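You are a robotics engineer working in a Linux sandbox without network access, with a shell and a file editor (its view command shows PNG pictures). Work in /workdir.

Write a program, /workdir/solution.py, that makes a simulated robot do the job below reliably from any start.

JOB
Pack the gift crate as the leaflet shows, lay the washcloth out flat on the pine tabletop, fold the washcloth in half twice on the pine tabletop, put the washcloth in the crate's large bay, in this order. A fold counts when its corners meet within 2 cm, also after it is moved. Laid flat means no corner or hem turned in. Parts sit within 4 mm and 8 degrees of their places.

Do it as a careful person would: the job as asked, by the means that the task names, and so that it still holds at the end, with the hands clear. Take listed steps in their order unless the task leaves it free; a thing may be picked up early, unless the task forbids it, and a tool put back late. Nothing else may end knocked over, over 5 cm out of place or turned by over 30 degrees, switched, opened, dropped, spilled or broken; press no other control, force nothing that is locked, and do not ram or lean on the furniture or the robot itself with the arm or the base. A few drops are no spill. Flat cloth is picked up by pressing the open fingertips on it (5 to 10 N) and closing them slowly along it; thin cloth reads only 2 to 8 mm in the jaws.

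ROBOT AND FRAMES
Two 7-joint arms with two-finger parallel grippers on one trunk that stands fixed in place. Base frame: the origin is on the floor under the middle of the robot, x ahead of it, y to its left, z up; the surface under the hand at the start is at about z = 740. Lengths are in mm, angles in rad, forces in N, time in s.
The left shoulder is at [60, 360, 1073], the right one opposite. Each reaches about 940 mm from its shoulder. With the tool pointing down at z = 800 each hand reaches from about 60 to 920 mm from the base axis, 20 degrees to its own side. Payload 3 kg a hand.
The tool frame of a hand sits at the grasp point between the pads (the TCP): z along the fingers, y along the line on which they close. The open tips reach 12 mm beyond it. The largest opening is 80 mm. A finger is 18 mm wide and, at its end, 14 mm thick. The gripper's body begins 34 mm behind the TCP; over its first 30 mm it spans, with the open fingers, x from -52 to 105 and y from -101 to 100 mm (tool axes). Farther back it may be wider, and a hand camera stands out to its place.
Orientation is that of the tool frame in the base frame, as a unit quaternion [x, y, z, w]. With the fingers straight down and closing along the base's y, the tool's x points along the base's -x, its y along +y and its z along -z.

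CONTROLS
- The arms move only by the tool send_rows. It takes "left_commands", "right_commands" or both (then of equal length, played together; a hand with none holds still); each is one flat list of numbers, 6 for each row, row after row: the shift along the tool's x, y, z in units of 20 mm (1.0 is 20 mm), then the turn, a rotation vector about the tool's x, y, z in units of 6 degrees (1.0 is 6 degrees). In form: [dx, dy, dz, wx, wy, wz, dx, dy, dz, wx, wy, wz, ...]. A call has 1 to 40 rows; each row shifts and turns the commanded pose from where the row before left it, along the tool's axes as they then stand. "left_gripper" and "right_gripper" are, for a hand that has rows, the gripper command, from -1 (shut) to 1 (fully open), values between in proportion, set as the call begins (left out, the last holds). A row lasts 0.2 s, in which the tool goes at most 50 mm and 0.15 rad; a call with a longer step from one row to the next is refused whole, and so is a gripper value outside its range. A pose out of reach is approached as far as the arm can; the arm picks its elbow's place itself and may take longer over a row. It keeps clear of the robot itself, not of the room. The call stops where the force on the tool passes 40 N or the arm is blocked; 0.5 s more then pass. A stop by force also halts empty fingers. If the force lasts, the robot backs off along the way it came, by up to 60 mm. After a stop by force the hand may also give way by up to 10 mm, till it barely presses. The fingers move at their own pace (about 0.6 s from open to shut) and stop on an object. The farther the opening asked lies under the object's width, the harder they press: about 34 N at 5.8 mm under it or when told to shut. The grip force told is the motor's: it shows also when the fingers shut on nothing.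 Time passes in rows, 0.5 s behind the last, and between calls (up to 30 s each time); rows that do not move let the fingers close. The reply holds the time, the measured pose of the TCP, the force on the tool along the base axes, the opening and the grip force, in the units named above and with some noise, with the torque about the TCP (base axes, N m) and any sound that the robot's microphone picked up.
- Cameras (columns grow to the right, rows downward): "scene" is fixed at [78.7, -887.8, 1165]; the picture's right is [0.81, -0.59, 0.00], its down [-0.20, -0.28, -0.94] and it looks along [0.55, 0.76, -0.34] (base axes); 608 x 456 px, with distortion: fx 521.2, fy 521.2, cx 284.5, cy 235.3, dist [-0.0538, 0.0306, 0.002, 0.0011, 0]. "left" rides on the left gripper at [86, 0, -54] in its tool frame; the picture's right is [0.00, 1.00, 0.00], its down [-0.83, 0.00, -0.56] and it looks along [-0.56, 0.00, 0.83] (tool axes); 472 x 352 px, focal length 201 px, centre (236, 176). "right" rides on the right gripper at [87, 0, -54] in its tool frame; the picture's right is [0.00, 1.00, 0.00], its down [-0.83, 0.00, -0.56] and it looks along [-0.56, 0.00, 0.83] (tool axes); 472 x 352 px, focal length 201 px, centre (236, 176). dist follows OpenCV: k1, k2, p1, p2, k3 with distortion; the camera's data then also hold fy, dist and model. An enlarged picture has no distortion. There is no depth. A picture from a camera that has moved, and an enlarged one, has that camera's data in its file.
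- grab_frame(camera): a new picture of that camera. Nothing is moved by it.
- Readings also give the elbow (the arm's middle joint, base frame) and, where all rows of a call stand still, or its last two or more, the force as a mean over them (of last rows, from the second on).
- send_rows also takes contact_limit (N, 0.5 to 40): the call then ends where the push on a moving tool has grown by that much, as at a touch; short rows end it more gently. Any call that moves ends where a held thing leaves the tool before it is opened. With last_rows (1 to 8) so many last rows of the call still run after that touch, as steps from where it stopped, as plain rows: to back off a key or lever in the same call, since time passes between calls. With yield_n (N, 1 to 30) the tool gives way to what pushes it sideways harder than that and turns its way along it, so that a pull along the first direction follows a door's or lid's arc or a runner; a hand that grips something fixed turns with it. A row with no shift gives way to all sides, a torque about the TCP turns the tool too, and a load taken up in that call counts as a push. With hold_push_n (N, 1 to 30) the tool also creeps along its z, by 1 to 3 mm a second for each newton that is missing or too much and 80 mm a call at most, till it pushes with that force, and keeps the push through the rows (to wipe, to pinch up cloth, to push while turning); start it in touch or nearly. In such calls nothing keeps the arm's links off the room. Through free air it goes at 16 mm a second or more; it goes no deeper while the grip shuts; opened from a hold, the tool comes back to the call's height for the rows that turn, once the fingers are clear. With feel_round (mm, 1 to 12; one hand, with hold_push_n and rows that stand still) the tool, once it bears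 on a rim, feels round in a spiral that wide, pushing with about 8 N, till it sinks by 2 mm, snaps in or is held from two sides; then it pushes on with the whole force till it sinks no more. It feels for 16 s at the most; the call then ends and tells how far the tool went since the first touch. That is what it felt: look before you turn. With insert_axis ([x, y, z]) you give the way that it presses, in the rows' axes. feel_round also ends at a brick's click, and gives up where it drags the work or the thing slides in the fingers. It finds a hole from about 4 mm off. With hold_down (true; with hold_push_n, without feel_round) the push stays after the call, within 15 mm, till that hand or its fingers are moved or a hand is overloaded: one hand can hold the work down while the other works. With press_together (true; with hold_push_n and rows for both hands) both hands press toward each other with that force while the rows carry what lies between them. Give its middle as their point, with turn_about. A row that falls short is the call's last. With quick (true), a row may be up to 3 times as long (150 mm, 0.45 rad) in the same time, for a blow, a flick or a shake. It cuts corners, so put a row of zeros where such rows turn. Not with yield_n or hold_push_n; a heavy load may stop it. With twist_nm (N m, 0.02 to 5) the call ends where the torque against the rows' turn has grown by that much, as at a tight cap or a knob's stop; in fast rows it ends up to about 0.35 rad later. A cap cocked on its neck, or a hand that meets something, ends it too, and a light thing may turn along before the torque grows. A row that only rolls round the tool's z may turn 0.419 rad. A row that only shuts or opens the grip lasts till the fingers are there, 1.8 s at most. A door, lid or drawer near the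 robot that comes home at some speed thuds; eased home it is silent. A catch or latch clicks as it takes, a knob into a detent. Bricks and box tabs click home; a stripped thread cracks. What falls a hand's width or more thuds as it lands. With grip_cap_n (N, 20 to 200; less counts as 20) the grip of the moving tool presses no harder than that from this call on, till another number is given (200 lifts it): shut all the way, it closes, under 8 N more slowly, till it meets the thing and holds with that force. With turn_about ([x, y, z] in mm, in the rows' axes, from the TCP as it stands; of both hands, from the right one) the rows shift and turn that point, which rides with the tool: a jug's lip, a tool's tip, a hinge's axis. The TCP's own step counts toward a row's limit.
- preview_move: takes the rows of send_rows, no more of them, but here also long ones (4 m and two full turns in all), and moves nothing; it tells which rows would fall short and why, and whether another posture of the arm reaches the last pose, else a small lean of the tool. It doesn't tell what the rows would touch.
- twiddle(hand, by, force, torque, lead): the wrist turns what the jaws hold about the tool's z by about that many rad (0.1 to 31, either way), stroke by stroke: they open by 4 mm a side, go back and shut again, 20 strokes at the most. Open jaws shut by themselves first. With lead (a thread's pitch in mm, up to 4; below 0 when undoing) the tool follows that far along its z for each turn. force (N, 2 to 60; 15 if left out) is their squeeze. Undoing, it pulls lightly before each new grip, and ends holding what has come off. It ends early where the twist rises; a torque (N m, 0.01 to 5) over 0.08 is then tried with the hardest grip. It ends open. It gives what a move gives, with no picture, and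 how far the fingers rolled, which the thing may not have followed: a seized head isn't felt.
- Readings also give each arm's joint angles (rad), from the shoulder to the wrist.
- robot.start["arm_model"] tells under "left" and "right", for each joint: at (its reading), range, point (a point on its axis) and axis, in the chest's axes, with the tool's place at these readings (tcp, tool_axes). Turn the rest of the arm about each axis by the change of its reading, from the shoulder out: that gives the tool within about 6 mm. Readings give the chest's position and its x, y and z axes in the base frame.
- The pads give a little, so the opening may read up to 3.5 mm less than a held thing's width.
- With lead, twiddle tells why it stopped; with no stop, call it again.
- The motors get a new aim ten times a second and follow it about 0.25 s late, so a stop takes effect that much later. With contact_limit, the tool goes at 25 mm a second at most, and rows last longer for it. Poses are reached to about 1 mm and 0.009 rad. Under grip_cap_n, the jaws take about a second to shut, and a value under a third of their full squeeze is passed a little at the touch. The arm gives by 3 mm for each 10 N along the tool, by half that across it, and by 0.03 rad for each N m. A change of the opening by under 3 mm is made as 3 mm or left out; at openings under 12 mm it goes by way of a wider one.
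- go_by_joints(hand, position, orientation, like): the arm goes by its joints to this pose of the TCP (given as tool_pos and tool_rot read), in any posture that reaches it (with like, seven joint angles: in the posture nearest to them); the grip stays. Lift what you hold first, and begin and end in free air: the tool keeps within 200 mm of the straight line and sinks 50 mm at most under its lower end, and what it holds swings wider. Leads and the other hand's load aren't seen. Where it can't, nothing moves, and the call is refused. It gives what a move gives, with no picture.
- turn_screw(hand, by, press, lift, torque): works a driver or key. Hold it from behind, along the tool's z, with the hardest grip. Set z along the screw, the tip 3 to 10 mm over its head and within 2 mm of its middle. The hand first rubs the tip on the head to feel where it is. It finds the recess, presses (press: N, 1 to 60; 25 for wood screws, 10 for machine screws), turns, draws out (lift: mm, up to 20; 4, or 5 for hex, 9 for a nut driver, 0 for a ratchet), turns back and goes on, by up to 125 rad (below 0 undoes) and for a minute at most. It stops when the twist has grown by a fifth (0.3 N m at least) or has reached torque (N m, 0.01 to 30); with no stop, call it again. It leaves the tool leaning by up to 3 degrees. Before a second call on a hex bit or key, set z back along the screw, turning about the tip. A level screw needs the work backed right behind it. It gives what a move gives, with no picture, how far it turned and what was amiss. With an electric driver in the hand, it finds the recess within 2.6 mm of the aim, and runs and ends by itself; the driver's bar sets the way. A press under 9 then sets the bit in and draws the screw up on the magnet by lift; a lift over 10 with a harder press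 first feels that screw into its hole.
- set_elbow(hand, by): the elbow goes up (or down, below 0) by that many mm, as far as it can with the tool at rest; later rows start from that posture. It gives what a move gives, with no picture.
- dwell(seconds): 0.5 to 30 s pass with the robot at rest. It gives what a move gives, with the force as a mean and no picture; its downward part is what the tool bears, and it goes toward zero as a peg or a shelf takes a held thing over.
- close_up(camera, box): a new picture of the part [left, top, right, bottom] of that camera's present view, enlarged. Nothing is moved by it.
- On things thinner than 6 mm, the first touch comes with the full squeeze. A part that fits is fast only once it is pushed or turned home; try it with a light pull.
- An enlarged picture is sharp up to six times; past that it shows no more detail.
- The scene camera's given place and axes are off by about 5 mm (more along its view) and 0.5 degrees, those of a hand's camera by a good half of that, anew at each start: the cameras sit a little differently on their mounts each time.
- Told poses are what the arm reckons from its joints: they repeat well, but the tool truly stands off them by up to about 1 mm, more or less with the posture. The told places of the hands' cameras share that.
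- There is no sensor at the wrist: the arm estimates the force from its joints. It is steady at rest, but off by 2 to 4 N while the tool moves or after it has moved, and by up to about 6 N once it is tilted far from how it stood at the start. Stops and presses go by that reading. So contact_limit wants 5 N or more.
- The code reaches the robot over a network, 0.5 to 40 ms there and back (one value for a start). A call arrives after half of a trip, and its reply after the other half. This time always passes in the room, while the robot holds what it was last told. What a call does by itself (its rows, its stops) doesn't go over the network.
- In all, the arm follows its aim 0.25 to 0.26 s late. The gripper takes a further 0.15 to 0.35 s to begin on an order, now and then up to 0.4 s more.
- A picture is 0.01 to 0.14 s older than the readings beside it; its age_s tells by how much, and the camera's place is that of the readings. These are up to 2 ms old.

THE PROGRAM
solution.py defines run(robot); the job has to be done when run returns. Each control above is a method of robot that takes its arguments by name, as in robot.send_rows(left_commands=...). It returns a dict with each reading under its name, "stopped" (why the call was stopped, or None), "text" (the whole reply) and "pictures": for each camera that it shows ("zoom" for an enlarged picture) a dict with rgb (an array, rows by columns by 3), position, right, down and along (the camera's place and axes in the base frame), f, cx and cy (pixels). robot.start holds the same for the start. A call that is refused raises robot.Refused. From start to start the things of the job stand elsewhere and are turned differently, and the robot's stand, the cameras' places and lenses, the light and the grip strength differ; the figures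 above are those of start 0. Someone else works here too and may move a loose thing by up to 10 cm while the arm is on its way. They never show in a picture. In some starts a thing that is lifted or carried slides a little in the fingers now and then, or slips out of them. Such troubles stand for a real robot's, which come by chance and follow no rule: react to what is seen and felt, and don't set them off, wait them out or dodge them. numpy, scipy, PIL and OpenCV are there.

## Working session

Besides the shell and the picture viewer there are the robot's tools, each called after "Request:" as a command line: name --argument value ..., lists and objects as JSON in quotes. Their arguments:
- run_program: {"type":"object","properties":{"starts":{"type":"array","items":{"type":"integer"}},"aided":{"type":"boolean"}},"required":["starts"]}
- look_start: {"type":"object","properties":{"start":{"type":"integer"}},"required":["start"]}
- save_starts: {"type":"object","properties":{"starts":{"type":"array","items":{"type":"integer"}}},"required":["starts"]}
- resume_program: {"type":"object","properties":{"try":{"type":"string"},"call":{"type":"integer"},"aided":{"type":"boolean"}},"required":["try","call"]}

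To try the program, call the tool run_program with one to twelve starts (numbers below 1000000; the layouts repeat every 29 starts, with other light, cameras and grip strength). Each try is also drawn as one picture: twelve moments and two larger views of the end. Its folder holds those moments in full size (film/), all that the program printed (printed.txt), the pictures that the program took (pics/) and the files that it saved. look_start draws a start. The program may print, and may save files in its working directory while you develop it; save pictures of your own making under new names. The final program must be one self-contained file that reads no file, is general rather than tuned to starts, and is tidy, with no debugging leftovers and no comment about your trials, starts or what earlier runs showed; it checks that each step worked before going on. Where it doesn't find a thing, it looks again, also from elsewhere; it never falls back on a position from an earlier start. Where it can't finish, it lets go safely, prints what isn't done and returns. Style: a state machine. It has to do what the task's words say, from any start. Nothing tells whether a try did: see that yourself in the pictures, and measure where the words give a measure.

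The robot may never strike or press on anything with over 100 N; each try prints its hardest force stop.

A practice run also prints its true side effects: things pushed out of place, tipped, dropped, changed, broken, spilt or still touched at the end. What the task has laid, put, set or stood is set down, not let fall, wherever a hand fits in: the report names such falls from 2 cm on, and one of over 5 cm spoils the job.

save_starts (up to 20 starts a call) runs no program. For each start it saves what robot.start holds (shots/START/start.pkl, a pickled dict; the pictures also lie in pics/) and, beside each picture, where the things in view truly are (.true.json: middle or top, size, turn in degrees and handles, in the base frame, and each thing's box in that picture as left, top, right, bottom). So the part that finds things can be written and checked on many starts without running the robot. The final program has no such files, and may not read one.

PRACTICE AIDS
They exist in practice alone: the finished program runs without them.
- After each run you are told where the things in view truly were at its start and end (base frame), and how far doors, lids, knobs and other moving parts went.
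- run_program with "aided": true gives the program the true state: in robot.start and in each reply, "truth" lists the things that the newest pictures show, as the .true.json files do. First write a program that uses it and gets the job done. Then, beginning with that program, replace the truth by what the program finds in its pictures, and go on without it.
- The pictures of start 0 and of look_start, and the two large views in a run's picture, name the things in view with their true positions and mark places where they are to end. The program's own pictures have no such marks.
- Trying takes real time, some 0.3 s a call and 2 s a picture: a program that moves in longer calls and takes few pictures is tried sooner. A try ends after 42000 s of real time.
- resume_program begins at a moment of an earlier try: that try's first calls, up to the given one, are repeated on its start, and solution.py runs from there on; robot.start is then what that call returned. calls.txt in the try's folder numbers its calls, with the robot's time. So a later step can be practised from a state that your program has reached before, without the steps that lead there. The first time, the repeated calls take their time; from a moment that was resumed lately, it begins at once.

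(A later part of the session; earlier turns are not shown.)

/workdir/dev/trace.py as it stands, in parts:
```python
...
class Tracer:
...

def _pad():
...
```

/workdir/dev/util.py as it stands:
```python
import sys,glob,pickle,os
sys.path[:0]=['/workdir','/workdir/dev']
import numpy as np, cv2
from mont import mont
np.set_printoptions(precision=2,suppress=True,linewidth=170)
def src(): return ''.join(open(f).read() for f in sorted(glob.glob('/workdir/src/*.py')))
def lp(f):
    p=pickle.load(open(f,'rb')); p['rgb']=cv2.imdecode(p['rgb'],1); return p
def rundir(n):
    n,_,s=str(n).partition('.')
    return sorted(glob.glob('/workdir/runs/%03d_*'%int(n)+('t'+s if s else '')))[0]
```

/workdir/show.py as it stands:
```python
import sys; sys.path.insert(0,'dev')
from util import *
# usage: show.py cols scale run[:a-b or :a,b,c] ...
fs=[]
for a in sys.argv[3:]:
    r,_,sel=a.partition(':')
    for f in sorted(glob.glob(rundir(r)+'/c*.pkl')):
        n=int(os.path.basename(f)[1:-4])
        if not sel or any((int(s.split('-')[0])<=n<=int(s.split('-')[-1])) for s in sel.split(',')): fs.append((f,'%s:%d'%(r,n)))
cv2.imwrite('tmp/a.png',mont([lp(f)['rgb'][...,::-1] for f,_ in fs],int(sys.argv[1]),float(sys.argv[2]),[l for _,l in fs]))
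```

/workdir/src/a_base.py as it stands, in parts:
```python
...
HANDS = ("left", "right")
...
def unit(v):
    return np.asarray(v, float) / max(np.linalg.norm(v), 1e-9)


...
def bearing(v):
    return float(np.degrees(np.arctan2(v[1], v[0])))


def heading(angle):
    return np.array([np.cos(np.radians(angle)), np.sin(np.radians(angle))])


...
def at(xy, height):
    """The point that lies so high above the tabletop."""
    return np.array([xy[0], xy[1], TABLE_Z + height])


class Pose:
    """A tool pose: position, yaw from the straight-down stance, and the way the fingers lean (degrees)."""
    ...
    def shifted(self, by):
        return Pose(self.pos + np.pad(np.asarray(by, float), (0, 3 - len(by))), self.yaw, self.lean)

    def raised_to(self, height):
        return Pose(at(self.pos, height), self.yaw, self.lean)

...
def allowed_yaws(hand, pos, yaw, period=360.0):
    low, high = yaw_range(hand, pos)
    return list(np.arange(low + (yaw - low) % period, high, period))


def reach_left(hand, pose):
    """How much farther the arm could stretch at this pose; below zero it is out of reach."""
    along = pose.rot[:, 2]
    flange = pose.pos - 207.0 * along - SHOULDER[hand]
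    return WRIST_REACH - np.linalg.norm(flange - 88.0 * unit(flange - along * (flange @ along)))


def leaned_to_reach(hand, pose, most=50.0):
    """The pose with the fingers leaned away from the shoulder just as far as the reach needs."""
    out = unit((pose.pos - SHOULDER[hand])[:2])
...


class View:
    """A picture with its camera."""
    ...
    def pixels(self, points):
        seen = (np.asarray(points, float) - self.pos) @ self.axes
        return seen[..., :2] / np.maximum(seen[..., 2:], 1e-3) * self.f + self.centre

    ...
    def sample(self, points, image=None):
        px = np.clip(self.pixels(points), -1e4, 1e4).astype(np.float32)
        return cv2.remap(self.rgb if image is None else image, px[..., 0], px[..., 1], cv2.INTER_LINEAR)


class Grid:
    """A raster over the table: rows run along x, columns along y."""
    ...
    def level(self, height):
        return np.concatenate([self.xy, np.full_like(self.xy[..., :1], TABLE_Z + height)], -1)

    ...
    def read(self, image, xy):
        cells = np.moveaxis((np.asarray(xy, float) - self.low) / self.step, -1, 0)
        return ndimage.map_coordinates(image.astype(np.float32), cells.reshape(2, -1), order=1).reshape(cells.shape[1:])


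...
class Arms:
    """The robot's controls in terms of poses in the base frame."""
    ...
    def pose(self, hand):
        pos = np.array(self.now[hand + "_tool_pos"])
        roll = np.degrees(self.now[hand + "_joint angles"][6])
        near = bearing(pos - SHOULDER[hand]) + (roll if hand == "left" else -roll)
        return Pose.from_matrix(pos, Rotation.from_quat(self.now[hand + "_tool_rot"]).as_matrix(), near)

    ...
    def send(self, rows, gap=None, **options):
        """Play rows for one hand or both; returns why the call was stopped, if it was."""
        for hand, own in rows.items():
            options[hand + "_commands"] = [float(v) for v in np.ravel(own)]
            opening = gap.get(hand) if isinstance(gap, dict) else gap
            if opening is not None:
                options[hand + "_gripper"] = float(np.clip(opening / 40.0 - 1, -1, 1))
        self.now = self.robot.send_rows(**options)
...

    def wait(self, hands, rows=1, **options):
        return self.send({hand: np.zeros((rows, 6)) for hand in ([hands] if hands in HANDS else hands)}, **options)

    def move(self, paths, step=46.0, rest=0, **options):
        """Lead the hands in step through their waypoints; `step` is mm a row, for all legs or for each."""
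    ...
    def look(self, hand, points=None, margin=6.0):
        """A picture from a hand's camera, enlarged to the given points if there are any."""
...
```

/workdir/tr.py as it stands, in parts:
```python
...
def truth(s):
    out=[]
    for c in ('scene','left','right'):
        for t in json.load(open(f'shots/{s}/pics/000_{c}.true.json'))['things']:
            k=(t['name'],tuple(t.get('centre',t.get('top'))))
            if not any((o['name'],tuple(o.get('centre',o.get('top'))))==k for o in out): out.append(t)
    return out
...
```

View /workdir/tmp/a.png

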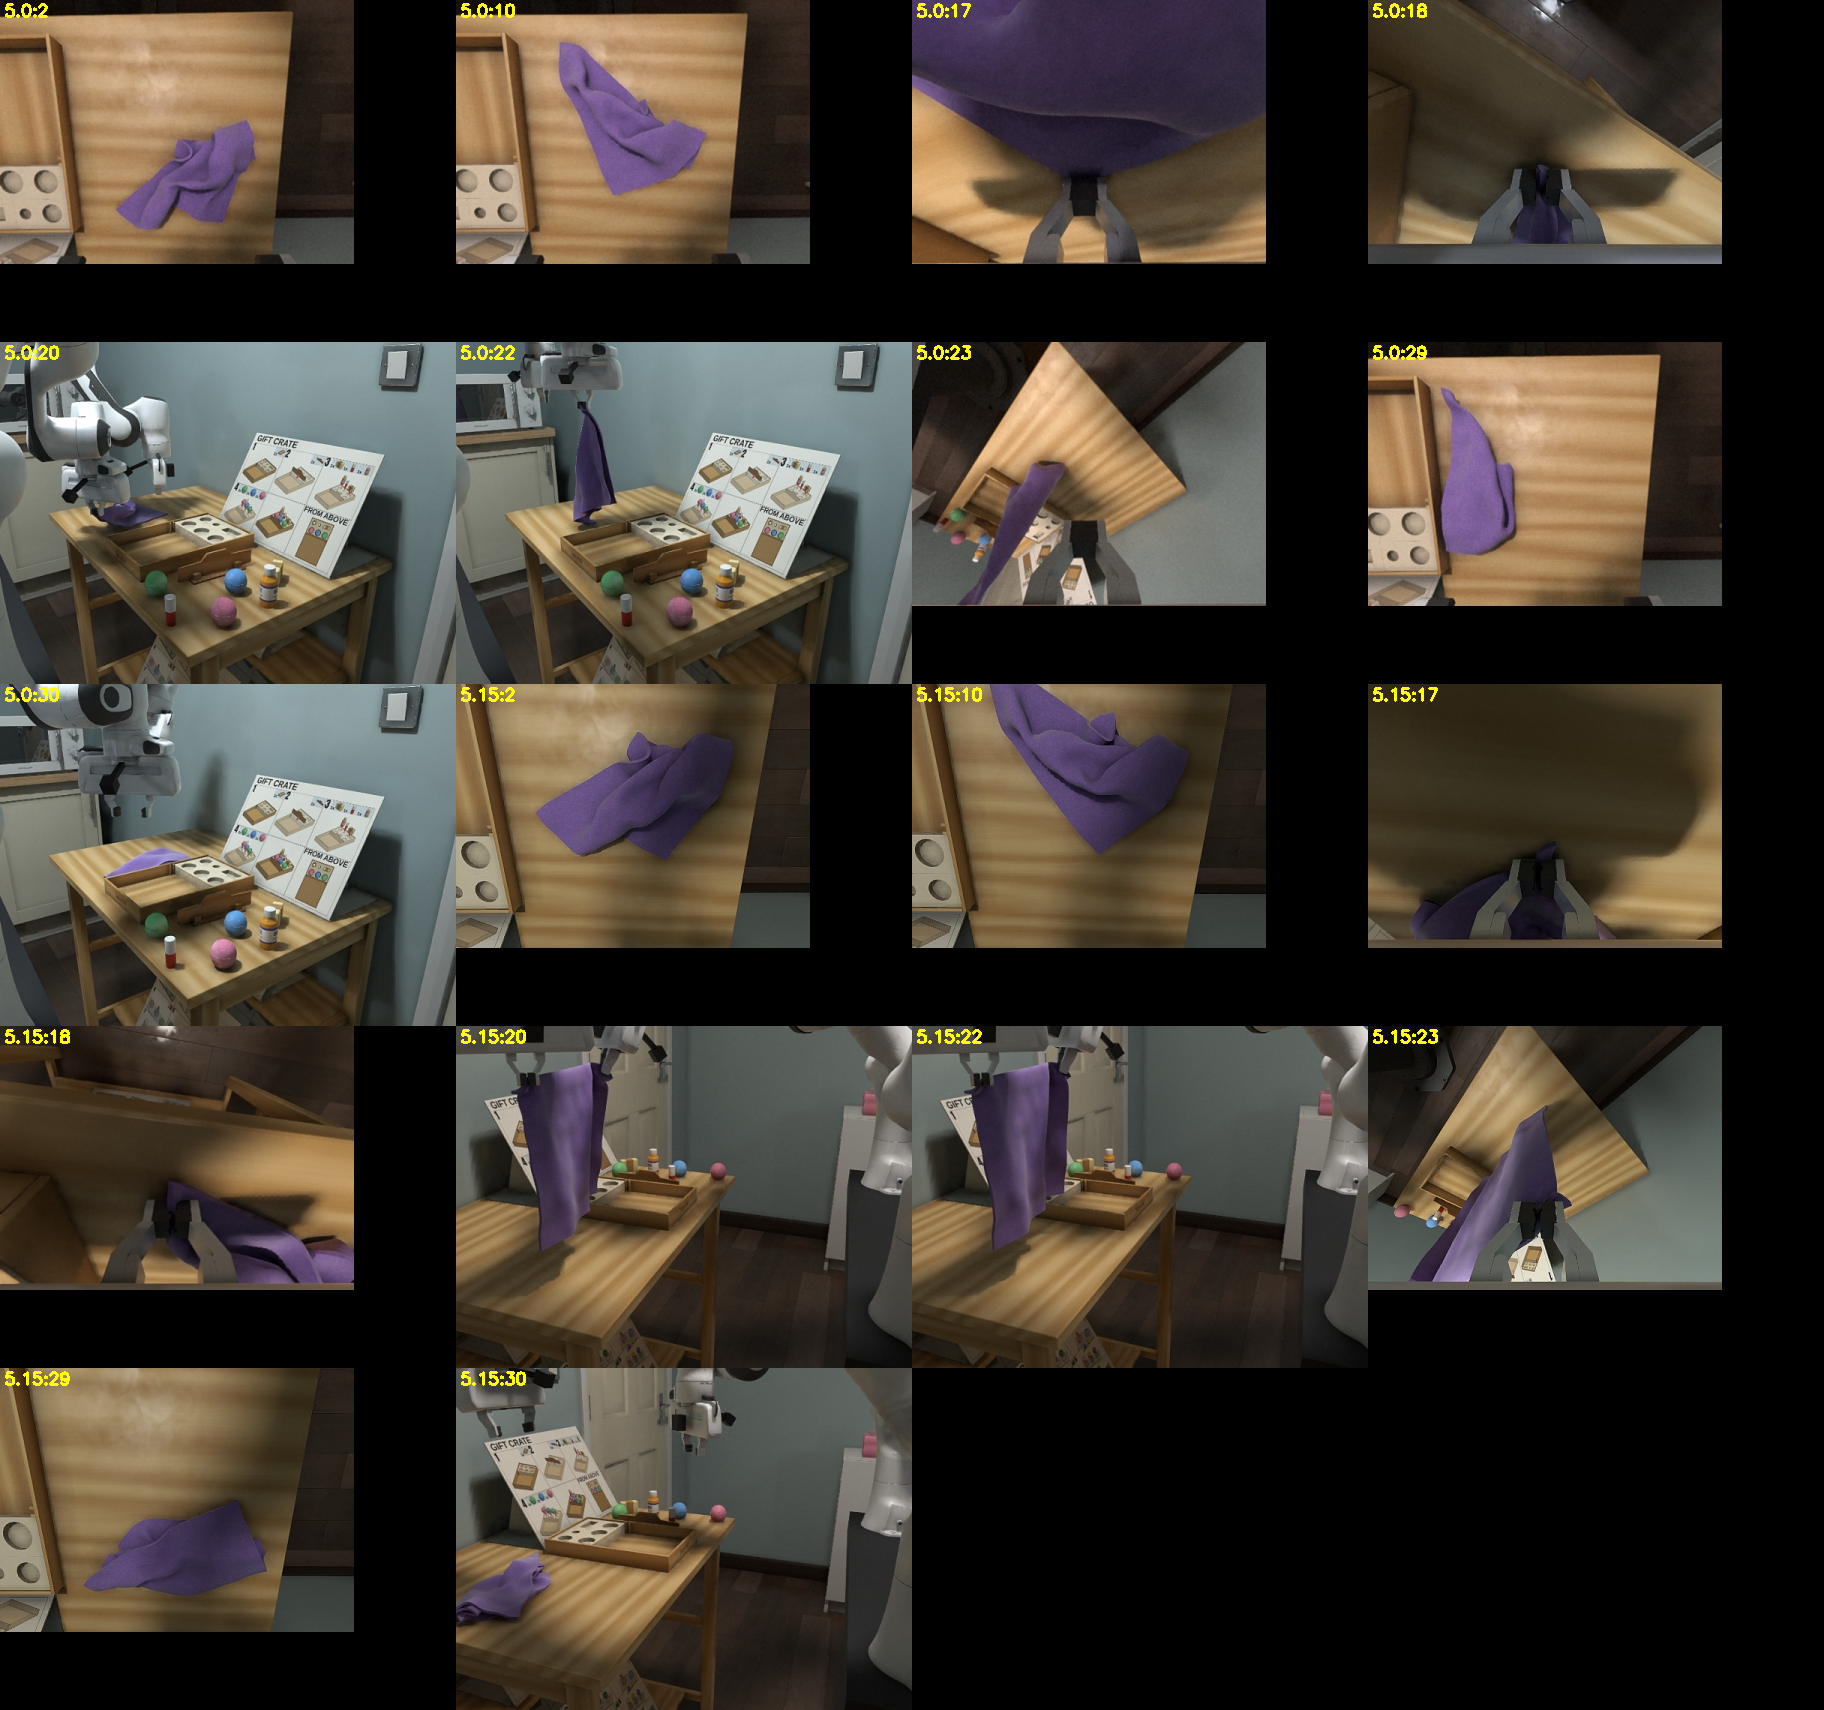

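```bash
cd /workdir; python3 - <<'E'
s=open('src/a_base.py').read()
s=s.replace('''    for angle in np.arange(0.0, most + 1, 2.0):
        leaned = Pose(pose.pos, pose.yaw, pose.lean + out * angle)
        if reach_left(hand, leaned) >= 0:
            break
    return leaned
''','''    leaned = (Pose(pose.pos, pose.yaw, pose.lean + out * angle) for angle in np.arange(0.0, most + 1, 2.0))
    return max(leaned, key=lambda p: min(reach_left(hand, p), 0.0))
''').replace("most=70.0","most=50.0")
s=s.replace('''        self.now = self.robot.send_rows(**options)
        return self.now["stopped"]
''','''        self.now = self.robot.send_rows(**options)
        return self.now["stopped"] or ("out of reach" if "out of reach" in self.now["text"] else None)
''')
open('src/a_base.py','w').write(s)
s=open('dev/trace.py').read()
s+='''
def _pad():
    print(' '*2100)
'''
open('dev/trace.py','w').write(s)
E
cat > dev/x1.py <<'E'

def purple(rgb):
    r,g,b=np.moveaxis(cv2.GaussianBlur(rgb,(0,0),0.7).astype(np.float32)+4,-1,0)
    return ((b>1.22*g)&(r>1.0*g)&(b>1.02*r)).astype(np.float32)
def survey(A,T):
    p=leaned_to_reach('left',Pose(at(T+[-100,232],320),0,(-14,0)))
    A.move({'left':[A.pose('left').raised_to(max(120,A.pose('left').pos[2]-740)),p]},gap=80)
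    G=Grid(T+[-330,20],T+[200,460])
    v=A.look('left',[at(T+[a,b],0) for a in(-310,150) for b in(30,440)])
    return G,v.sample(G.level(3),purple(v.rgb))>0.5
def inward(G,m,c):
    d=G.xy-c[:2]; k=m&(np.linalg.norm(d,axis=-1)<40)
    return unit(d[k].mean(0))
def pinch(A,h,xy,yaw,gap=44,high=110,push=7,z=20,lean=(0,0)):
    p=leaned_to_reach(h,Pose(at(xy,z),yaw,lean))
    A.move({h:[p.raised_to(high),p.raised_to(z+25),p]},step=[46,46,25],gap=gap)
    A.wait(h,4,hold_push_n=push)
    A.wait(h,1,hold_push_n=push,gap=0,grip_cap_n=40)
    return p
def side(R,c,r=190):
    v=View(R.start['pictures']['scene']); px=v.pixels(c); s=r*v.f/np.linalg.norm(c-v.pos)
    try: R.close_up(camera='scene',box=[int(max(0,px[0]-s)),int(max(0,px[1]-s*.75)),int(min(607,px[0]+s)),int(min(455,px[1]+s*.75))])
    except R.Refused: pass
def fold(A,R,a,b,peak,inset,gap,lean,z=20,over=0):
    d=unit(b-a); L=np.linalg.norm(b-a)
    yaw=min(allowed_yaws('left',a,bearing(d)+90,180),key=lambda y:abs(y+20))
    p=pinch(A,'left',a+d*inset,yaw,gap=gap,z=z)
    A.look('left')
    s=a+d*inset; e=b-d*(inset-over)
    P=lambda t,h,l: leaned_to_reach('left',Pose(at(s+(e-s)*t,h),yaw,-d*l))
    A.move({'left':[P(0.05,45,0),P(0.3,12+peak*L*0.85,0),P(0.5,12+peak*L,0)]},step=25)
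    side(R,at((a+b)/2,50))
    A.move({'left':[P(0.7,12+peak*L*0.85,lean*.5),P(0.93,55,lean),P(1,z+10,lean)]},step=25)
    side(R,at((a+b)/2,50)); A.look('left')
    A.wait('left',1,gap=36)
    q=A.pose('left')
    A.move({'left':[q.shifted(np.r_[d*25,15]),q.shifted(np.r_[d*35,80])]},step=25)
def run(robot):
    try: run_(robot)
    finally: _pad()
def run_(robot):
    R=Tracer(robot); A=Arms(R)
    var={571:0,663:1,584:2,674:3,493:4,514:5,515:5}[int(robot.start['left_tool_pos'][0])]
    peak,inset,gap,lean=[(.42,10,44,30),(.28,10,44,30),(.42,22,36,30),(.28,22,36,30),(.35,10,44,0),(.35,14,60,45)][var]
    print('VAR',peak,inset,gap,lean)
    T=np.array(R.truth['pine tabletop']['top'][:2])
    own=lambda k: np.array(R.truth['washcloth']['own_corners'][k])
    G,m=survey(A,T)
    c=own(2); d=inward(G,m,c)
    yaw=min(allowed_yaws('left',c,bearing(-d)),key=abs)
    p=pinch(A,'left',c[:2]+d*34,yaw)
    q=Pose(at(T+[-215,125],22),-135)
    A.move({'left':[p.raised_to(50),q.raised_to(50),q]},step=30)
    A.wait('left',1,gap=50)
    A.move({'left':[q.shifted(np.r_[heading(-135)*10,30]),q.shifted(np.r_[heading(-135)*10,100])]})
    G,m=survey(A,T)
    a=own(2); da=inward(G,m,a); b=own(3); db=inward(G,m,b)
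    pa=pinch(A,'right',a[:2]+da*34,min(allowed_yaws('right',a,bearing(da),180),key=lambda y:abs(y-45)),high=140)
    pb=pinch(A,'left',b[:2]+db*34,min(allowed_yaws('left',b,bearing(-db)),key=abs))
    A.look('left'); A.look('right')
    def both(x,z,w): return {'right':leaned_to_reach('right',Pose(at(T+[x,228-w/2],z),70)),'left':leaned_to_reach('left',Pose(at(T+[x,228+w/2],z),95))}
    def path(*L): return {h:[l[h] for l in L] for h in HANDS}
    A.move(path({'right':pa.raised_to(120),'left':pb.raised_to(120)},both(-150,340,215)),step=40)
    A.move(both(-150,340,280),contact_limit=5)
    w=np.linalg.norm(A.pose('left').pos-A.pose('right').pos)-5; print('w',w)
    side(R,at(T+[-150,228],200),300)
    x=min(30,760-T[0])
    A.move(path(both(x,320,w),both(x,265,w),both(x-40,195,w),both(x-235,45,w),both(x-255,20,w)),step=[35,20,30,30,20])
    A.wait(HANDS,1,gap=50)
    A.move({h:[A.pose(h).shifted([-5,0,25]),A.pose(h).shifted([-5,0,120])] for h in HANDS})
    A.move({'right':Pose(at(T+[-250,-150],250),45)})
    survey(A,T)
    mid=lambda *k: np.mean([own(i)[:2] for i in k],0)
    fold(A,R,mid(0,1),mid(2,3),peak,inset,gap,lean)
    survey(A,T)
    fold(A,R,mid(0,3)+[72,0],mid(1,2)+[72,0],peak,inset+4,gap+8,lean,z=28)
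    survey(A,T); side(R,at(T+[-170,150],20))
E
cat src/a_base.py dev/trace.py dev/x1.py > solution.py
```

```text
(no output)
```

Request:
run_program --starts '[0,1,2,3,5,6]' --aided true

```text
start 0: the program ran to its end; ended at 101 s after 54 calls; force stops 0; side effects: none; picture: runs/006_start0/film.png
truly, at the start (base frame, mm): crate divider middle [552.0, -238.0, 771.0], turned -4.0 degrees; bubble bath bottle middle [559.0, -401.0, 782.0], turned -49.0 degrees; lip balm middle [371.0, -346.0, 769.0], turned 141.0 degrees; guest soap middle [638.0, -341.0, 760.0], turned -145.0 degrees; gift ball middle [451.0, -398.0, 765.0], turned 143.0 degrees; gift ball middle [539.0, -325.0, 765.0], turned 0.0 degrees; gift ball middle [400.0, -239.0, 765.0], turned -77.0 degrees; washcloth middle [616.0, 261.0, 759.0], its own corners [[591.0, 371.0, 743.0], [555.0, 265.0, 743.0], [688.0, 100.0, 743.0], [717.0, 313.0, 744.0]], 35% lying open; pine tabletop top [648.0, -10.0, 740.0], turned -90.0 degrees; crate's large bay top [492.0, -75.0, 745.0], turned -90.0 degrees; pine gift crate middle [556.0, -75.0, 760.0], turned -90.0 degrees; divider rest middle [552.0, -238.0, 749.0], turned -94.0 degrees; leaflet middle [832.0, -200.0, 873.0], turned -90.0 degrees; light switch rocker middle [934.0, -380.0, 1193.0], turned to 7.0 degrees (shut -7.0, open 7.0)
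truly, at the end (base frame, mm): crate divider middle [552.0, -238.0, 771.0], turned -4.0 degrees; bubble bath bottle middle [559.0, -401.0, 782.0], turned -49.0 degrees; lip balm middle [371.0, -346.0, 769.0], turned 141.0 degrees; guest soap middle [638.0, -341.0, 760.0], turned -145.0 degrees; gift ball middle [451.0, -398.0, 765.0], turned 143.0 degrees; gift ball middle [539.0, -325.0, 765.0], turned 0.0 degrees; gift ball middle [400.0, -239.0, 765.0], turned -77.0 degrees; washcloth middle [549.0, 96.0, 757.0], its own corners [[599.0, 169.0, 743.0], [629.0, 58.0, 743.0], [384.0, 69.0, 755.0], [651.0, 43.0, 750.0]], 33% lying open; pine tabletop top [648.0, -10.0, 740.0], turned -90.0 degrees; crate's large bay top [464.0, -98.0, 745.0], turned -90.0 degrees; divider rest middle [552.0, -238.0, 749.0], turned -94.0 degrees; pine gift crate middle [529.0, -98.0, 760.0], turned -90.0 degrees
truly, parts that move: light switch rocker turns from -7 (shut) to 7 (open) degrees: 7 at the start, 7 to 7 on the way, 7 at the end
,755],[668,64,753]] 0.32 802.0 
  #51 t97.3 L[5] [566.7,59.1,856.7] y-65.0 l[27.2,12.7] F[1.2,1.6,-1.3] g35.9 
        cloth [[599,169,743],[629,58,743],[384,69,755],[651,43,750]] 0.33 807.0 
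  #52 t100.6 L[14] [547.7,222.0,1061.0] y-0.2 l[-13.7,0.1] F[-3.4,0.1,-2.3] g80.1 
  #53 close_up {'camera': 'left', 'box': [100, 0, 370, 249]}
  #54 close_up {'camera': 'scene', 'box': [72, 180, 241, 306]}

start 1: the program ran to its end; ended at 93 s after 54 calls; force stops 2, the hardest at 58 N; side effects: none; picture: runs/006_start1/film.png
truly, at the start (base frame, mm): crate divider middle [414.0, -280.0, 771.0], turned -5.0 degrees; bubble bath bottle middle [516.0, -386.0, 782.0], turned 3.0 degrees; lip balm middle [576.0, -344.0, 769.0], turned 27.0 degrees; guest soap middle [610.0, -295.0, 760.0], turned -12.0 degrees; gift ball middle [362.0, -450.0, 765.0], turned -147.0 degrees; gift ball middle [578.0, -425.0, 765.0], turned -75.0 degrees; gift ball middle [360.0, -369.0, 765.0], turned -42.0 degrees; washcloth middle [561.0, 172.0, 758.0], its own corners [[558.0, 283.0, 743.0], [501.0, 186.0, 743.0], [591.0, 1.0, 743.0], [675.0, 207.0, 744.0]], 37% lying open; pine tabletop top [598.0, -60.0, 740.0], turned -90.0 degrees; crate's large bay top [442.0, -125.0, 745.0], turned -90.0 degrees; light switch rocker middle [884.0, -430.0, 1193.0], turned to 7.0 degrees (shut -7.0, open 7.0); leaflet middle [782.0, -250.0, 873.0], turned -90.0 degrees; divider rest middle [414.0, -280.0, 749.0], turned -95.0 degrees; pine gift crate middle [506.0, -125.0, 760.0], turned -90.0 degrees
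truly, at the end (base frame, mm): crate divider middle [414.0, -280.0, 771.0], turned -5.0 degrees; bubble bath bottle middle [516.0, -386.0, 782.0], turned 3.0 degrees; lip balm middle [576.0, -344.0, 769.0], turned 27.0 degrees; guest soap middle [610.0, -295.0, 760.0], turned -12.0 degrees; gift ball middle [362.0, -450.0, 765.0], turned -147.0 degrees; gift ball middle [578.0, -425.0, 765.0], turned -75.0 degrees; gift ball middle [360.0, -369.0, 765.0], turned -42.0 degrees; washcloth middle [526.0, 58.0, 754.0], its own corners [[558.0, 159.0, 743.0], [597.0, -7.0, 743.0], [344.0, 43.0, 754.0], [621.0, -26.0, 743.0]], 39% lying open; pine tabletop top [598.0, -60.0, 740.0], turned -90.0 degrees; crate's large bay top [439.0, -136.0, 745.0], turned -89.0 degrees; divider rest middle [414.0, -280.0, 749.0], turned -95.0 degrees; pine gift crate middle [503.0, -135.0, 760.0], turned -89.0 degrees
truly, parts that move: light switch rocker turns from -7 (shut) to 7 (open) degrees: 7 at the start, 7 to 7 on the way, 7 at the end
,9.8] F[-0.6,0.9,-1.1] g36.0  TXT stops so far: 2,the hardest at 58 N
        cloth [[558,159,743],[597,-7,743],[344,43,754],[621,-26,743]] 0.39 797.0 
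  #52 t93.2 L[14] [497.6,172.9,1060.3] y-0.1 l[-13.9,-0.3] F[-1.3,-0.3,1.6] g80.0  TXT stops so far: 2,the hardest at 58 N
  #53 close_up {'camera': 'left', 'box': [104, 1, 373, 250]}
  #54 close_up {'camera': 'scene', 'box': [81, 186, 246, 310]}

start 2: the program ran to its end; ended at 92 s after 54 calls; force stops 0; side effects: none; picture: runs/006_start2/film.png
truly, at the start (base frame, mm): crate divider middle [647.0, -170.0, 771.0], turned 1.0 degrees; bubble bath bottle middle [792.0, -260.0, 782.0], turned 146.0 degrees; lip balm middle [718.0, -333.0, 769.0], turned 89.0 degrees; guest soap middle [709.0, -268.0, 760.0], turned 25.0 degrees; gift ball middle [494.0, -235.0, 765.0], turned -117.0 degrees; gift ball middle [583.0, -364.0, 765.0], turned -78.0 degrees; gift ball middle [509.0, -315.0, 765.0], turned 4.0 degrees; washcloth middle [645.0, 304.0, 759.0], its own corners [[634.0, 399.0, 743.0], [580.0, 305.0, 743.0], [721.0, 145.0, 743.0], [745.0, 359.0, 746.0]], 37% lying open; pine tabletop top [748.0, 40.0, 740.0], turned -90.0 degrees; crate's large bay top [592.0, -25.0, 745.0], turned -90.0 degrees; divider rest middle [647.0, -170.0, 749.0], turned -89.0 degrees; pine gift crate middle [656.0, -25.0, 760.0], turned -90.0 degrees; leaflet middle [932.0, -150.0, 873.0], turned -90.0 degrees
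truly, at the end (base frame, mm): crate divider middle [647.0, -170.0, 771.0], turned 1.0 degrees; bubble bath bottle middle [792.0, -260.0, 782.0], turned 146.0 degrees; lip balm middle [718.0, -333.0, 769.0], turned 89.0 degrees; guest soap middle [709.0, -268.0, 760.0], turned 25.0 degrees; gift ball middle [494.0, -235.0, 765.0], turned -117.0 degrees; gift ball middle [583.0, -364.0, 765.0], turned -78.0 degrees; gift ball middle [509.0, -315.0, 765.0], turned 4.0 degrees; washcloth middle [666.0, 157.0, 753.0], its own corners [[629.0, 179.0, 743.0], [776.0, 108.0, 752.0], [490.0, 88.0, 746.0], [752.0, 81.0, 743.0]], 38% lying open; pine tabletop top [748.0, 40.0, 740.0], turned -90.0 degrees; crate's large bay top [562.0, -44.0, 745.0], turned -90.0 degrees; divider rest middle [647.0, -170.0, 749.0], turned -89.0 degrees; pine gift crate middle [627.0, -44.0, 760.0], turned -90.0 degrees
.9] F[-0.7,-0.5,1.6] g35.7 
        cloth [[628,180,743],[773,109,749],[491,87,745],[708,58,840]] 0.33 878.0 
  #52 t91.8 L[15] [646.9,271.7,1060.8] y0.5 l[-13.8,-0.2] F[-0.9,-1.0,-1.2] g79.8 
        cloth [[629,179,743],[776,108,752],[490,88,746],[752,81,743]] 0.38 779.0 
  #53 close_up {'camera': 'left', 'box': [104, 1, 372, 250]}
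  #54 close_up {'camera': 'scene', 'box': [72, 188, 245, 317]}

start 3: the program ran to its end; ended at 100 s after 54 calls; force stops 0; side effects: none; picture: runs/006_start3/film.png
truly, at the start (base frame, mm): crate divider middle [529.0, -230.0, 771.0], turned -7.0 degrees; bubble bath bottle middle [531.0, -342.0, 782.0], turned -22.0 degrees; lip balm middle [394.0, -315.0, 769.0], turned -159.0 degrees; guest soap middle [633.0, -303.0, 760.0], turned -127.0 degrees; gift ball middle [382.0, -388.0, 765.0], turned -42.0 degrees; gift ball middle [607.0, -390.0, 765.0], turned 98.0 degrees; gift ball middle [460.0, -297.0, 765.0], turned -177.0 degrees; washcloth middle [537.0, 279.0, 758.0], its own corners [[522.0, 375.0, 743.0], [474.0, 275.0, 743.0], [621.0, 121.0, 743.0], [629.0, 342.0, 744.0]], 37% lying open; pine tabletop top [648.0, -10.0, 740.0], turned -90.0 degrees; crate's large bay top [492.0, -75.0, 745.0], turned -90.0 degrees; pine gift crate middle [556.0, -75.0, 760.0], turned -90.0 degrees; divider rest middle [529.0, -230.0, 749.0], turned -97.0 degrees; leaflet middle [832.0, -200.0, 873.0], turned -90.0 degrees
truly, at the end (base frame, mm): crate divider middle [529.0, -230.0, 771.0], turned -7.0 degrees; bubble bath bottle middle [531.0, -342.0, 782.0], turned -22.0 degrees; lip balm middle [394.0, -315.0, 769.0], turned -159.0 degrees; guest soap middle [633.0, -303.0, 760.0], turned -127.0 degrees; gift ball middle [607.0, -390.0, 765.0], turned 98.0 degrees; gift ball middle [460.0, -297.0, 765.0], turned -177.0 degrees; washcloth middle [579.0, 125.0, 752.0], its own corners [[573.0, 158.0, 743.0], [656.0, 40.0, 743.0], [386.0, 73.0, 756.0], [668.0, 37.0, 749.0]], 39% lying open; pine tabletop top [648.0,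 -10.0, 740.0], turned -90.0 degrees; crate's large bay top [453.0, -97.0, 745.0], turned -87.0 degrees; divider rest middle [529.0, -230.0, 749.0], turned -97.0 degrees; pine gift crate middle [518.0, -94.0, 760.0], turned -87.0 degrees
56],[643,35,781]] 0.36 791.0 
  #51 t96.5 L[5] [574.3,50.6,856.0] y-68.0 l[27.6,11.3] F[1.9,-1.2,-0.4] g35.7 
        cloth [[573,158,743],[656,40,743],[386,73,756],[668,37,749]] 0.39 774.0 
  #52 t100.2 L[15] [546.9,220.4,1060.4] y-0.1 l[-14.1,-0.1] F[-1.2,0.2,0.1] g80.0 
  #53 close_up {'camera': 'left', 'box': [104, 4, 372, 251]}
  #54 close_up {'camera': 'scene', 'box': [141, 202, 347, 356]}

start 5: the program ran to its end; ended at 92 s after 54 calls; force stops 0; side effects: none; picture: runs/006_start5/film.png
truly, at the start (base frame, mm): crate divider middle [604.0, -137.0, 771.0], turned -4.0 degrees; bubble bath bottle middle [545.0, -300.0, 782.0], turned 22.0 degrees; lip balm middle [567.0, -235.0, 769.0], turned -47.0 degrees; guest soap middle [626.0, -233.0, 760.0], turned -128.0 degrees; gift ball middle [450.0, -268.0, 765.0], turned 36.0 degrees; gift ball middle [732.0, -239.0, 765.0], turned 100.0 degrees; gift ball middle [444.0, -142.0, 765.0], turned 90.0 degrees; washcloth middle [586.0, 372.0, 759.0], its own corners [[573.0, 469.0, 744.0], [524.0, 377.0, 743.0], [639.0, 209.0, 743.0], [686.0, 432.0, 747.0]], 36% lying open; pine tabletop top [698.0, 90.0, 740.0], turned -90.0 degrees; crate's large bay top [541.0, 25.0, 745.0], turned -90.0 degrees; divider rest middle [604.0, -137.0, 749.0], turned -94.0 degrees; leaflet middle [882.0, -100.0, 873.0], turned -90.0 degrees; pine gift crate middle [606.0, 25.0, 760.0], turned -90.0 degrees; light switch rocker middle [984.0, -280.0, 1193.0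], turned to 7.0 degrees (shut -7.0, open 7.0)
truly, at the end (base frame, mm): crate divider middle [605.0, -140.0, 771.0], turned -1.0 degrees; bubble bath bottle middle [545.0, -300.0, 782.0], turned 22.0 degrees; lip balm middle [567.0, -235.0, 769.0], turned -47.0 degrees; guest soap middle [626.0, -233.0, 760.0], turned -128.0 degrees; gift ball middle [450.0, -268.0, 765.0], turned 36.0 degrees; gift ball middle [732.0, -239.0, 765.0], turned 100.0 degrees; gift ball middle [442.0, -153.0, 765.0], turned 94.0 degrees; washcloth middle [588.0, 169.0, 757.0], its own corners [[534.0, 230.0, 743.0], [668.0, 109.0, 743.0], [431.0, 120.0, 770.0], [670.0, 106.0, 790.0]], 30% lying open; pine tabletop top [698.0, 90.0, 740.0], turned -90.0 degrees; crate's large bay top [531.0, -15.0, 745.0], turned -83.0 degrees; divider rest middle [605.0, -140.0, 749.0], turned -91.0 degrees; pine gift crate middle [595.0, -7.0, 760.0], turned -83.0 degrees
truly, parts that move: light switch rocker turns from -7 (shut) to 7 (open) degrees: 7 at the start, 7 to 7 on the way, 7 at the end
],[674,119,780]] 0.28 785.0 
  #51 t89.7 L[5] [616.8,117.3,857.5] y-51.4 l[0.2,0.1] F[-0.1,-1.3,-1.4] g36.2 
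        cloth [[534,230,743],[668,109,743],[431,120,770],[670,106,790]] 0.3 791.0 
  #52 t92.1 L[9] [597.1,322.1,1060.5] y-0.0 l[-14.0,-0.1] F[0.4,-1.4,-0.3] g80.0 
  #53 close_up {'camera': 'left', 'box': [104, 2, 372, 250]}
  #54 close_up {'camera': 'scene', 'box': [110, 177, 265, 294]}

start 6: the program ran to its end; ended at 90 s after 54 calls; force stops 2, the hardest at 71 N; side effects: none; picture: runs/006_start6/film.png
truly, at the start (base frame, mm): crate divider middle [589.0, -225.0, 771.0], turned 2.0 degrees; bubble bath bottle middle [566.0, -404.0, 782.0], turned -175.0 degrees; lip balm middle [635.0, -278.0, 769.0], turned -152.0 degrees; guest soap middle [719.0, -306.0, 760.0], turned -4.0 degrees; gift ball middle [554.0, -333.0, 765.0], turned 156.0 degrees; gift ball middle [734.0, -370.0, 765.0], turned -154.0 degrees; gift ball middle [448.0, -305.0, 765.0], turned -110.0 degrees; washcloth middle [592.0, 240.0, 759.0], its own corners [[576.0, 330.0, 743.0], [529.0, 234.0, 743.0], [681.0, 88.0, 743.0], [685.0, 300.0, 743.0]], 36% lying open; pine tabletop top [698.0, -10.0, 740.0], turned -90.0 degrees; crate's large bay top [542.0, -75.0, 745.0], turned -90.0 degrees; divider rest middle [589.0, -225.0, 749.0], turned -88.0 degrees; pine gift crate middle [606.0, -75.0, 760.0], turned -90.0 degrees
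truly, at the end (base frame, mm): crate divider middle [589.0, -225.0, 771.0], turned 2.0 degrees; bubble bath bottle middle [566.0, -404.0, 782.0], turned -175.0 degrees; lip balm middle [635.0, -278.0, 769.0], turned -152.0 degrees; guest soap middle [719.0, -306.0, 760.0], turned -4.0 degrees; gift ball middle [554.0, -333.0, 765.0], turned 156.0 degrees; gift ball middle [734.0, -370.0, 765.0], turned -154.0 degrees; gift ball middle [448.0, -305.0, 765.0], turned -110.0 degrees; washcloth middle [628.0, 80.0, 758.0], its own corners [[565.0, 98.0, 743.0], [734.0, 58.0, 743.0], [481.0, 11.0, 743.0], [709.0, 16.0, 774.0]], 30% lying open; pine tabletop top [698.0, -10.0, 740.0], turned -90.0 degrees; crate's large bay top [529.0, -95.0, 745.0], turned -89.0 degrees; divider rest middle [589.0, -225.0, 749.0], turned -88.0 degrees; pine gift crate middle [594.0, -93.0, 760.0], turned -89.0 degrees
 l[24.8,10.5] F[0.3,0.7,0.6] g36.2  TXT stops so far: 2,the hardest at 71 N
        cloth [[565,98,743],[734,58,743],[481,11,743],[709,16,774]] 0.3 789.0 
  #52 t89.8 L[14] [598.2,222.6,1059.7] y0.1 l[-13.9,0.1] F[1.2,0.2,0.4] g80.0  TXT stops so far: 2,the hardest at 71 N
  #53 close_up {'camera': 'left', 'box': [101, 2, 370, 250]}
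  #54 close_up {'camera': 'scene', 'box': [114, 191, 360, 376]}
```

```bash
cd /workdir; for d in runs/006*; do echo $d $(stat -c %y $d/solution.py $d/printed.txt | cut -c12-19); grep -e VAR -e '^w ' -e STOP -e TXT $d/printed.txt | cut -c1-250;  grep cloth $d/printed.txt | tail -1; done; python3 show.py 6 0.52 6.0:27-99 6.1:27-99 6.2:27-99
```

```text
runs/006_start0 11:25:42 11:39:16
VAR 0.42 10 44 30
  #19 t43.1 L[17] [640.6,206.5,829.7] y-14.9 l[-0.3,0.0] F[-1.5,-1.0,-1.3] g0.0 R[17] [436.2,111.6,831.3] y34.2 l[-0.2,-0.1] F[-0.1,1.1,-1.8] g6.0  STOP stopped in row 3 (left hand): the held thing left the tool; the commanded pose is now the measure
w 275.10185647367643
        cloth [[599,169,743],[629,58,743],[384,69,755],[651,43,750]] 0.33 807.0 
runs/006_start1 11:25:42 11:37:24
VAR 0.28 10 44 30
w 274.1007345027956
  #37 t72.8 L[1] [489.0,7.3,784.3] y-54.7 l[21.9,14.7] F[1.6,-4.7,26.9] g35.4  STOP stopped in row 1 (left hand): the force on the tool passed its limit at 58 N (the readings are from after the stop); the commanded pose is now the measured one TXT st
  #38 t74.3 L[5] [459.1,-13.0,861.8] y-54.8 l[22.4,15.1] F[-1.4,1.4,0.1] g25.1  TXT stops so far: 1,the hardest at 58 N
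  #39 t78.0 L[13] [497.6,172.1,1060.8] y-0.1 l[-14.1,0.0] F[-1.3,0.7,0.0] g79.6  TXT stops so far: 1,the hardest at 58 N
  #41 t81.2 L[13] [651.8,63.0,767.5] y-66.9 l[0.3,0.2] F[0.3,2.1,1.3] g51.6  TXT stops so far: 1,the hardest at 58 N
  #42 t82.5 L[4] [651.7,63.6,761.7] y-66.9 l[0.3,0.2] F[0.0,1.1,1.6] g51.7 hold_push_n=7 TXT stops so far: 1,the hardest at 58 N
  #43 t83.6 L[1] [651.6,63.6,761.8] y-66.9 l[0.2,0.1] F[-0.5,0.4,1.6] g0.0 hold_push_n=7 grip_cap_n=40 TXT stops so far: 1,the hardest at 58 N
  #45 t84.8 L[3] [603.9,44.8,787.3] y-66.9 l[0.0,-0.2] F[0.5,1.6,0.9] g0.0  TXT stops so far: 1,the hardest at 58 N
  #47 t86.8 L[5] [559.3,23.9,785.2] y-68.4 l[25.5,9.7] F[-1.1,0.7,-0.9] g0.0  STOP stopped in row 5 (left hand): the force on the tool passed its limit at 48 N (the readings are from after the stop); the commanded pose is now the measured one TXT sto
  #50 t87.9 L[1] [560.4,25.7,785.7] y-68.2 l[25.5,9.8] F[-0.7,0.7,0.6] g35.9  TXT stops so far: 2,the hardest at 58 N
  #51 t89.4 L[5] [527.8,11.9,865.8] y-68.2 l[25.5,9.8] F[-0.6,0.9,-1.1] g36.0  TXT stops so far: 2,the hardest at 58 N
  #52 t93.2 L[14] [497.6,172.9,1060.3] y-0.1 l[-13.9,-0.3] F[-1.3,-0.3,1.6] g80.0  TXT stops so far: 2,the hardest at 58 N
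        cloth [[558,159,743],[597,-7,743],[344,43,754],[621,-26,743]] 0.39 797.0 
runs/006_start2 11:25:41 11:38:14
VAR 0.42 22 36 30
  #19 t38.8 L[14] [669.9,322.5,925.4] y36.0 l[-0.1,-0.1] F[0.8,0.2,-0.1] g0.0 R[14] [564.1,146.2,924.1] y36.6 l[-0.3,-0.1] F[-1.4,1.0,-1.3] g3.5  STOP stopped in row 7 (left hand): the held thing left the tool; the commanded pose is now the measured 
w 276.0000177935937
        cloth [[629,179,743],[776,108,752],[490,88,746],[752,81,743]] 0.38 779.0 
runs/006_start3 11:25:42 11:39:11
VAR 0.28 22 36 30
  #19 t39.3 L[14] [589.5,276.0,832.3] y2.5 l[-0.0,0.1] F[0.9,0.1,-0.7] g0.0 R[14] [434.6,110.9,833.0] y44.5 l[-0.2,-0.3] F[-0.8,-0.5,0.3] g5.0  STOP stopped in row 3 (left hand): the held thing left the tool; the commanded pose is now the measured on
w 275.30066000635816
        cloth [[573,158,743],[656,40,743],[386,73,756],[668,37,749]] 0.39 774.0 
runs/006_start5 11:25:41 11:39:09
VAR 0.35 10 44 0
w 275.0026071307194
        cloth [[534,230,743],[668,109,743],[431,120,770],[670,106,790]] 0.3 791.0 
runs/006_start6 11:25:42 11:39:59
VAR 0.35 14 60 45
  #19 t34.0 L[14] [649.5,250.7,831.8] y8.7 l[-0.1,-0.1] F[0.1,0.8,-0.2] g0.0 R[14] [501.2,89.0,831.6] y12.5 l[-0.1,-0.2] F[-4.5,-0.9,-0.2] g3.2  STOP stopped in row 3 (left hand): the held thing left the tool; the commanded pose is now the measured o
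w 274.60014306147986
  #34 t69.0 L[8] [594.5,49.1,789.5] y-51.3 l[33.6,25.6] F[-4.4,2.0,5.5] g12.2  STOP stopped in row 8 (left hand): the force on the tool passed its limit at 48 N (the readings are from after the stop); the commanded pose is now the measured one TXT st
  #37 t70.7 L[1] [596.5,49.9,796.4] y-50.8 l[33.1,25.0] F[-0.2,3.5,9.8] g33.9  TXT stops so far: 1,the hardest at 48 N
  #38 t72.0 L[5] [571.7,30.6,826.1] y-51.5 l[33.9,25.7] F[-1.5,1.4,0.2] g36.5  TXT left hand out of reach,approached as far as the arm can: row 4 (row 4: the arm would meet the other arm; short by 20.0 mm and 0.0 rad) | stops so far: 1,the hardest at
  #39 t73.4 L[14] [571.7,30.6,826.1] y-51.4 l[33.8,25.7] F[-2.3,2.4,-0.8] g80.0  TXT left hand out of reach,approached as far as the arm can: row 1 (row 1: the arm would meet the other arm; short by 34.0 mm and 0.0 rad) | stops so far: 1,the hardest 
  #41 t76.1 L[10] [658.4,43.3,769.0] y-65.0 l[-0.3,0.0] F[0.8,0.3,2.5] g67.9  TXT stops so far: 1,the hardest at 48 N
  #42 t77.4 L[4] [658.9,43.4,765.3] y-65.0 l[-0.2,-0.1] F[-0.2,0.9,3.8] g67.9 hold_push_n=7 TXT stops so far: 1,the hardest at 48 N
  #43 t79.7 L[1] [660.2,42.4,764.3] y-64.8 l[-0.1,-0.2] F[2.3,-0.1,6.8] g14.5 hold_push_n=7 grip_cap_n=40 TXT stops so far: 1,the hardest at 48 N
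  #45 t81.0 L[4] [662.3,44.4,763.5] y-65.3 l[0.1,-0.1] F[-4.1,-2.0,12.9] g13.9  TXT stops so far: 1,the hardest at 48 N
  #47 t82.6 L[7] [665.7,40.2,790.5] y-65.7 l[24.7,9.8] F[-2.4,0.2,0.7] g13.3  STOP stopped in row 6 (left hand): the force on the tool passed its limit at 71 N (the readings are from after the stop); the commanded pose is now the measured one TXT sto
  #50 t84.5 L[1] [665.8,40.7,790.9] y-65.7 l[24.8,10.1] F[-1.7,0.4,1.1] g36.2  TXT stops so far: 2,the hardest at 71 N
  #51 t86.1 L[5] [635.0,28.5,869.9] y-65.5 l[24.8,10.5] F[0.3,0.7,0.6] g36.2  TXT stops so far: 2,the hardest at 71 N
  #52 t89.8 L[14] [598.2,222.6,1059.7] y0.1 l[-13.9,0.1] F[1.2,0.2,0.4] g80.0  TXT stops so far: 2,the hardest at 71 N
        cloth [[565,98,743],[734,58,743],[481,11,743],[709,16,774]] 0.3 789.0 
```

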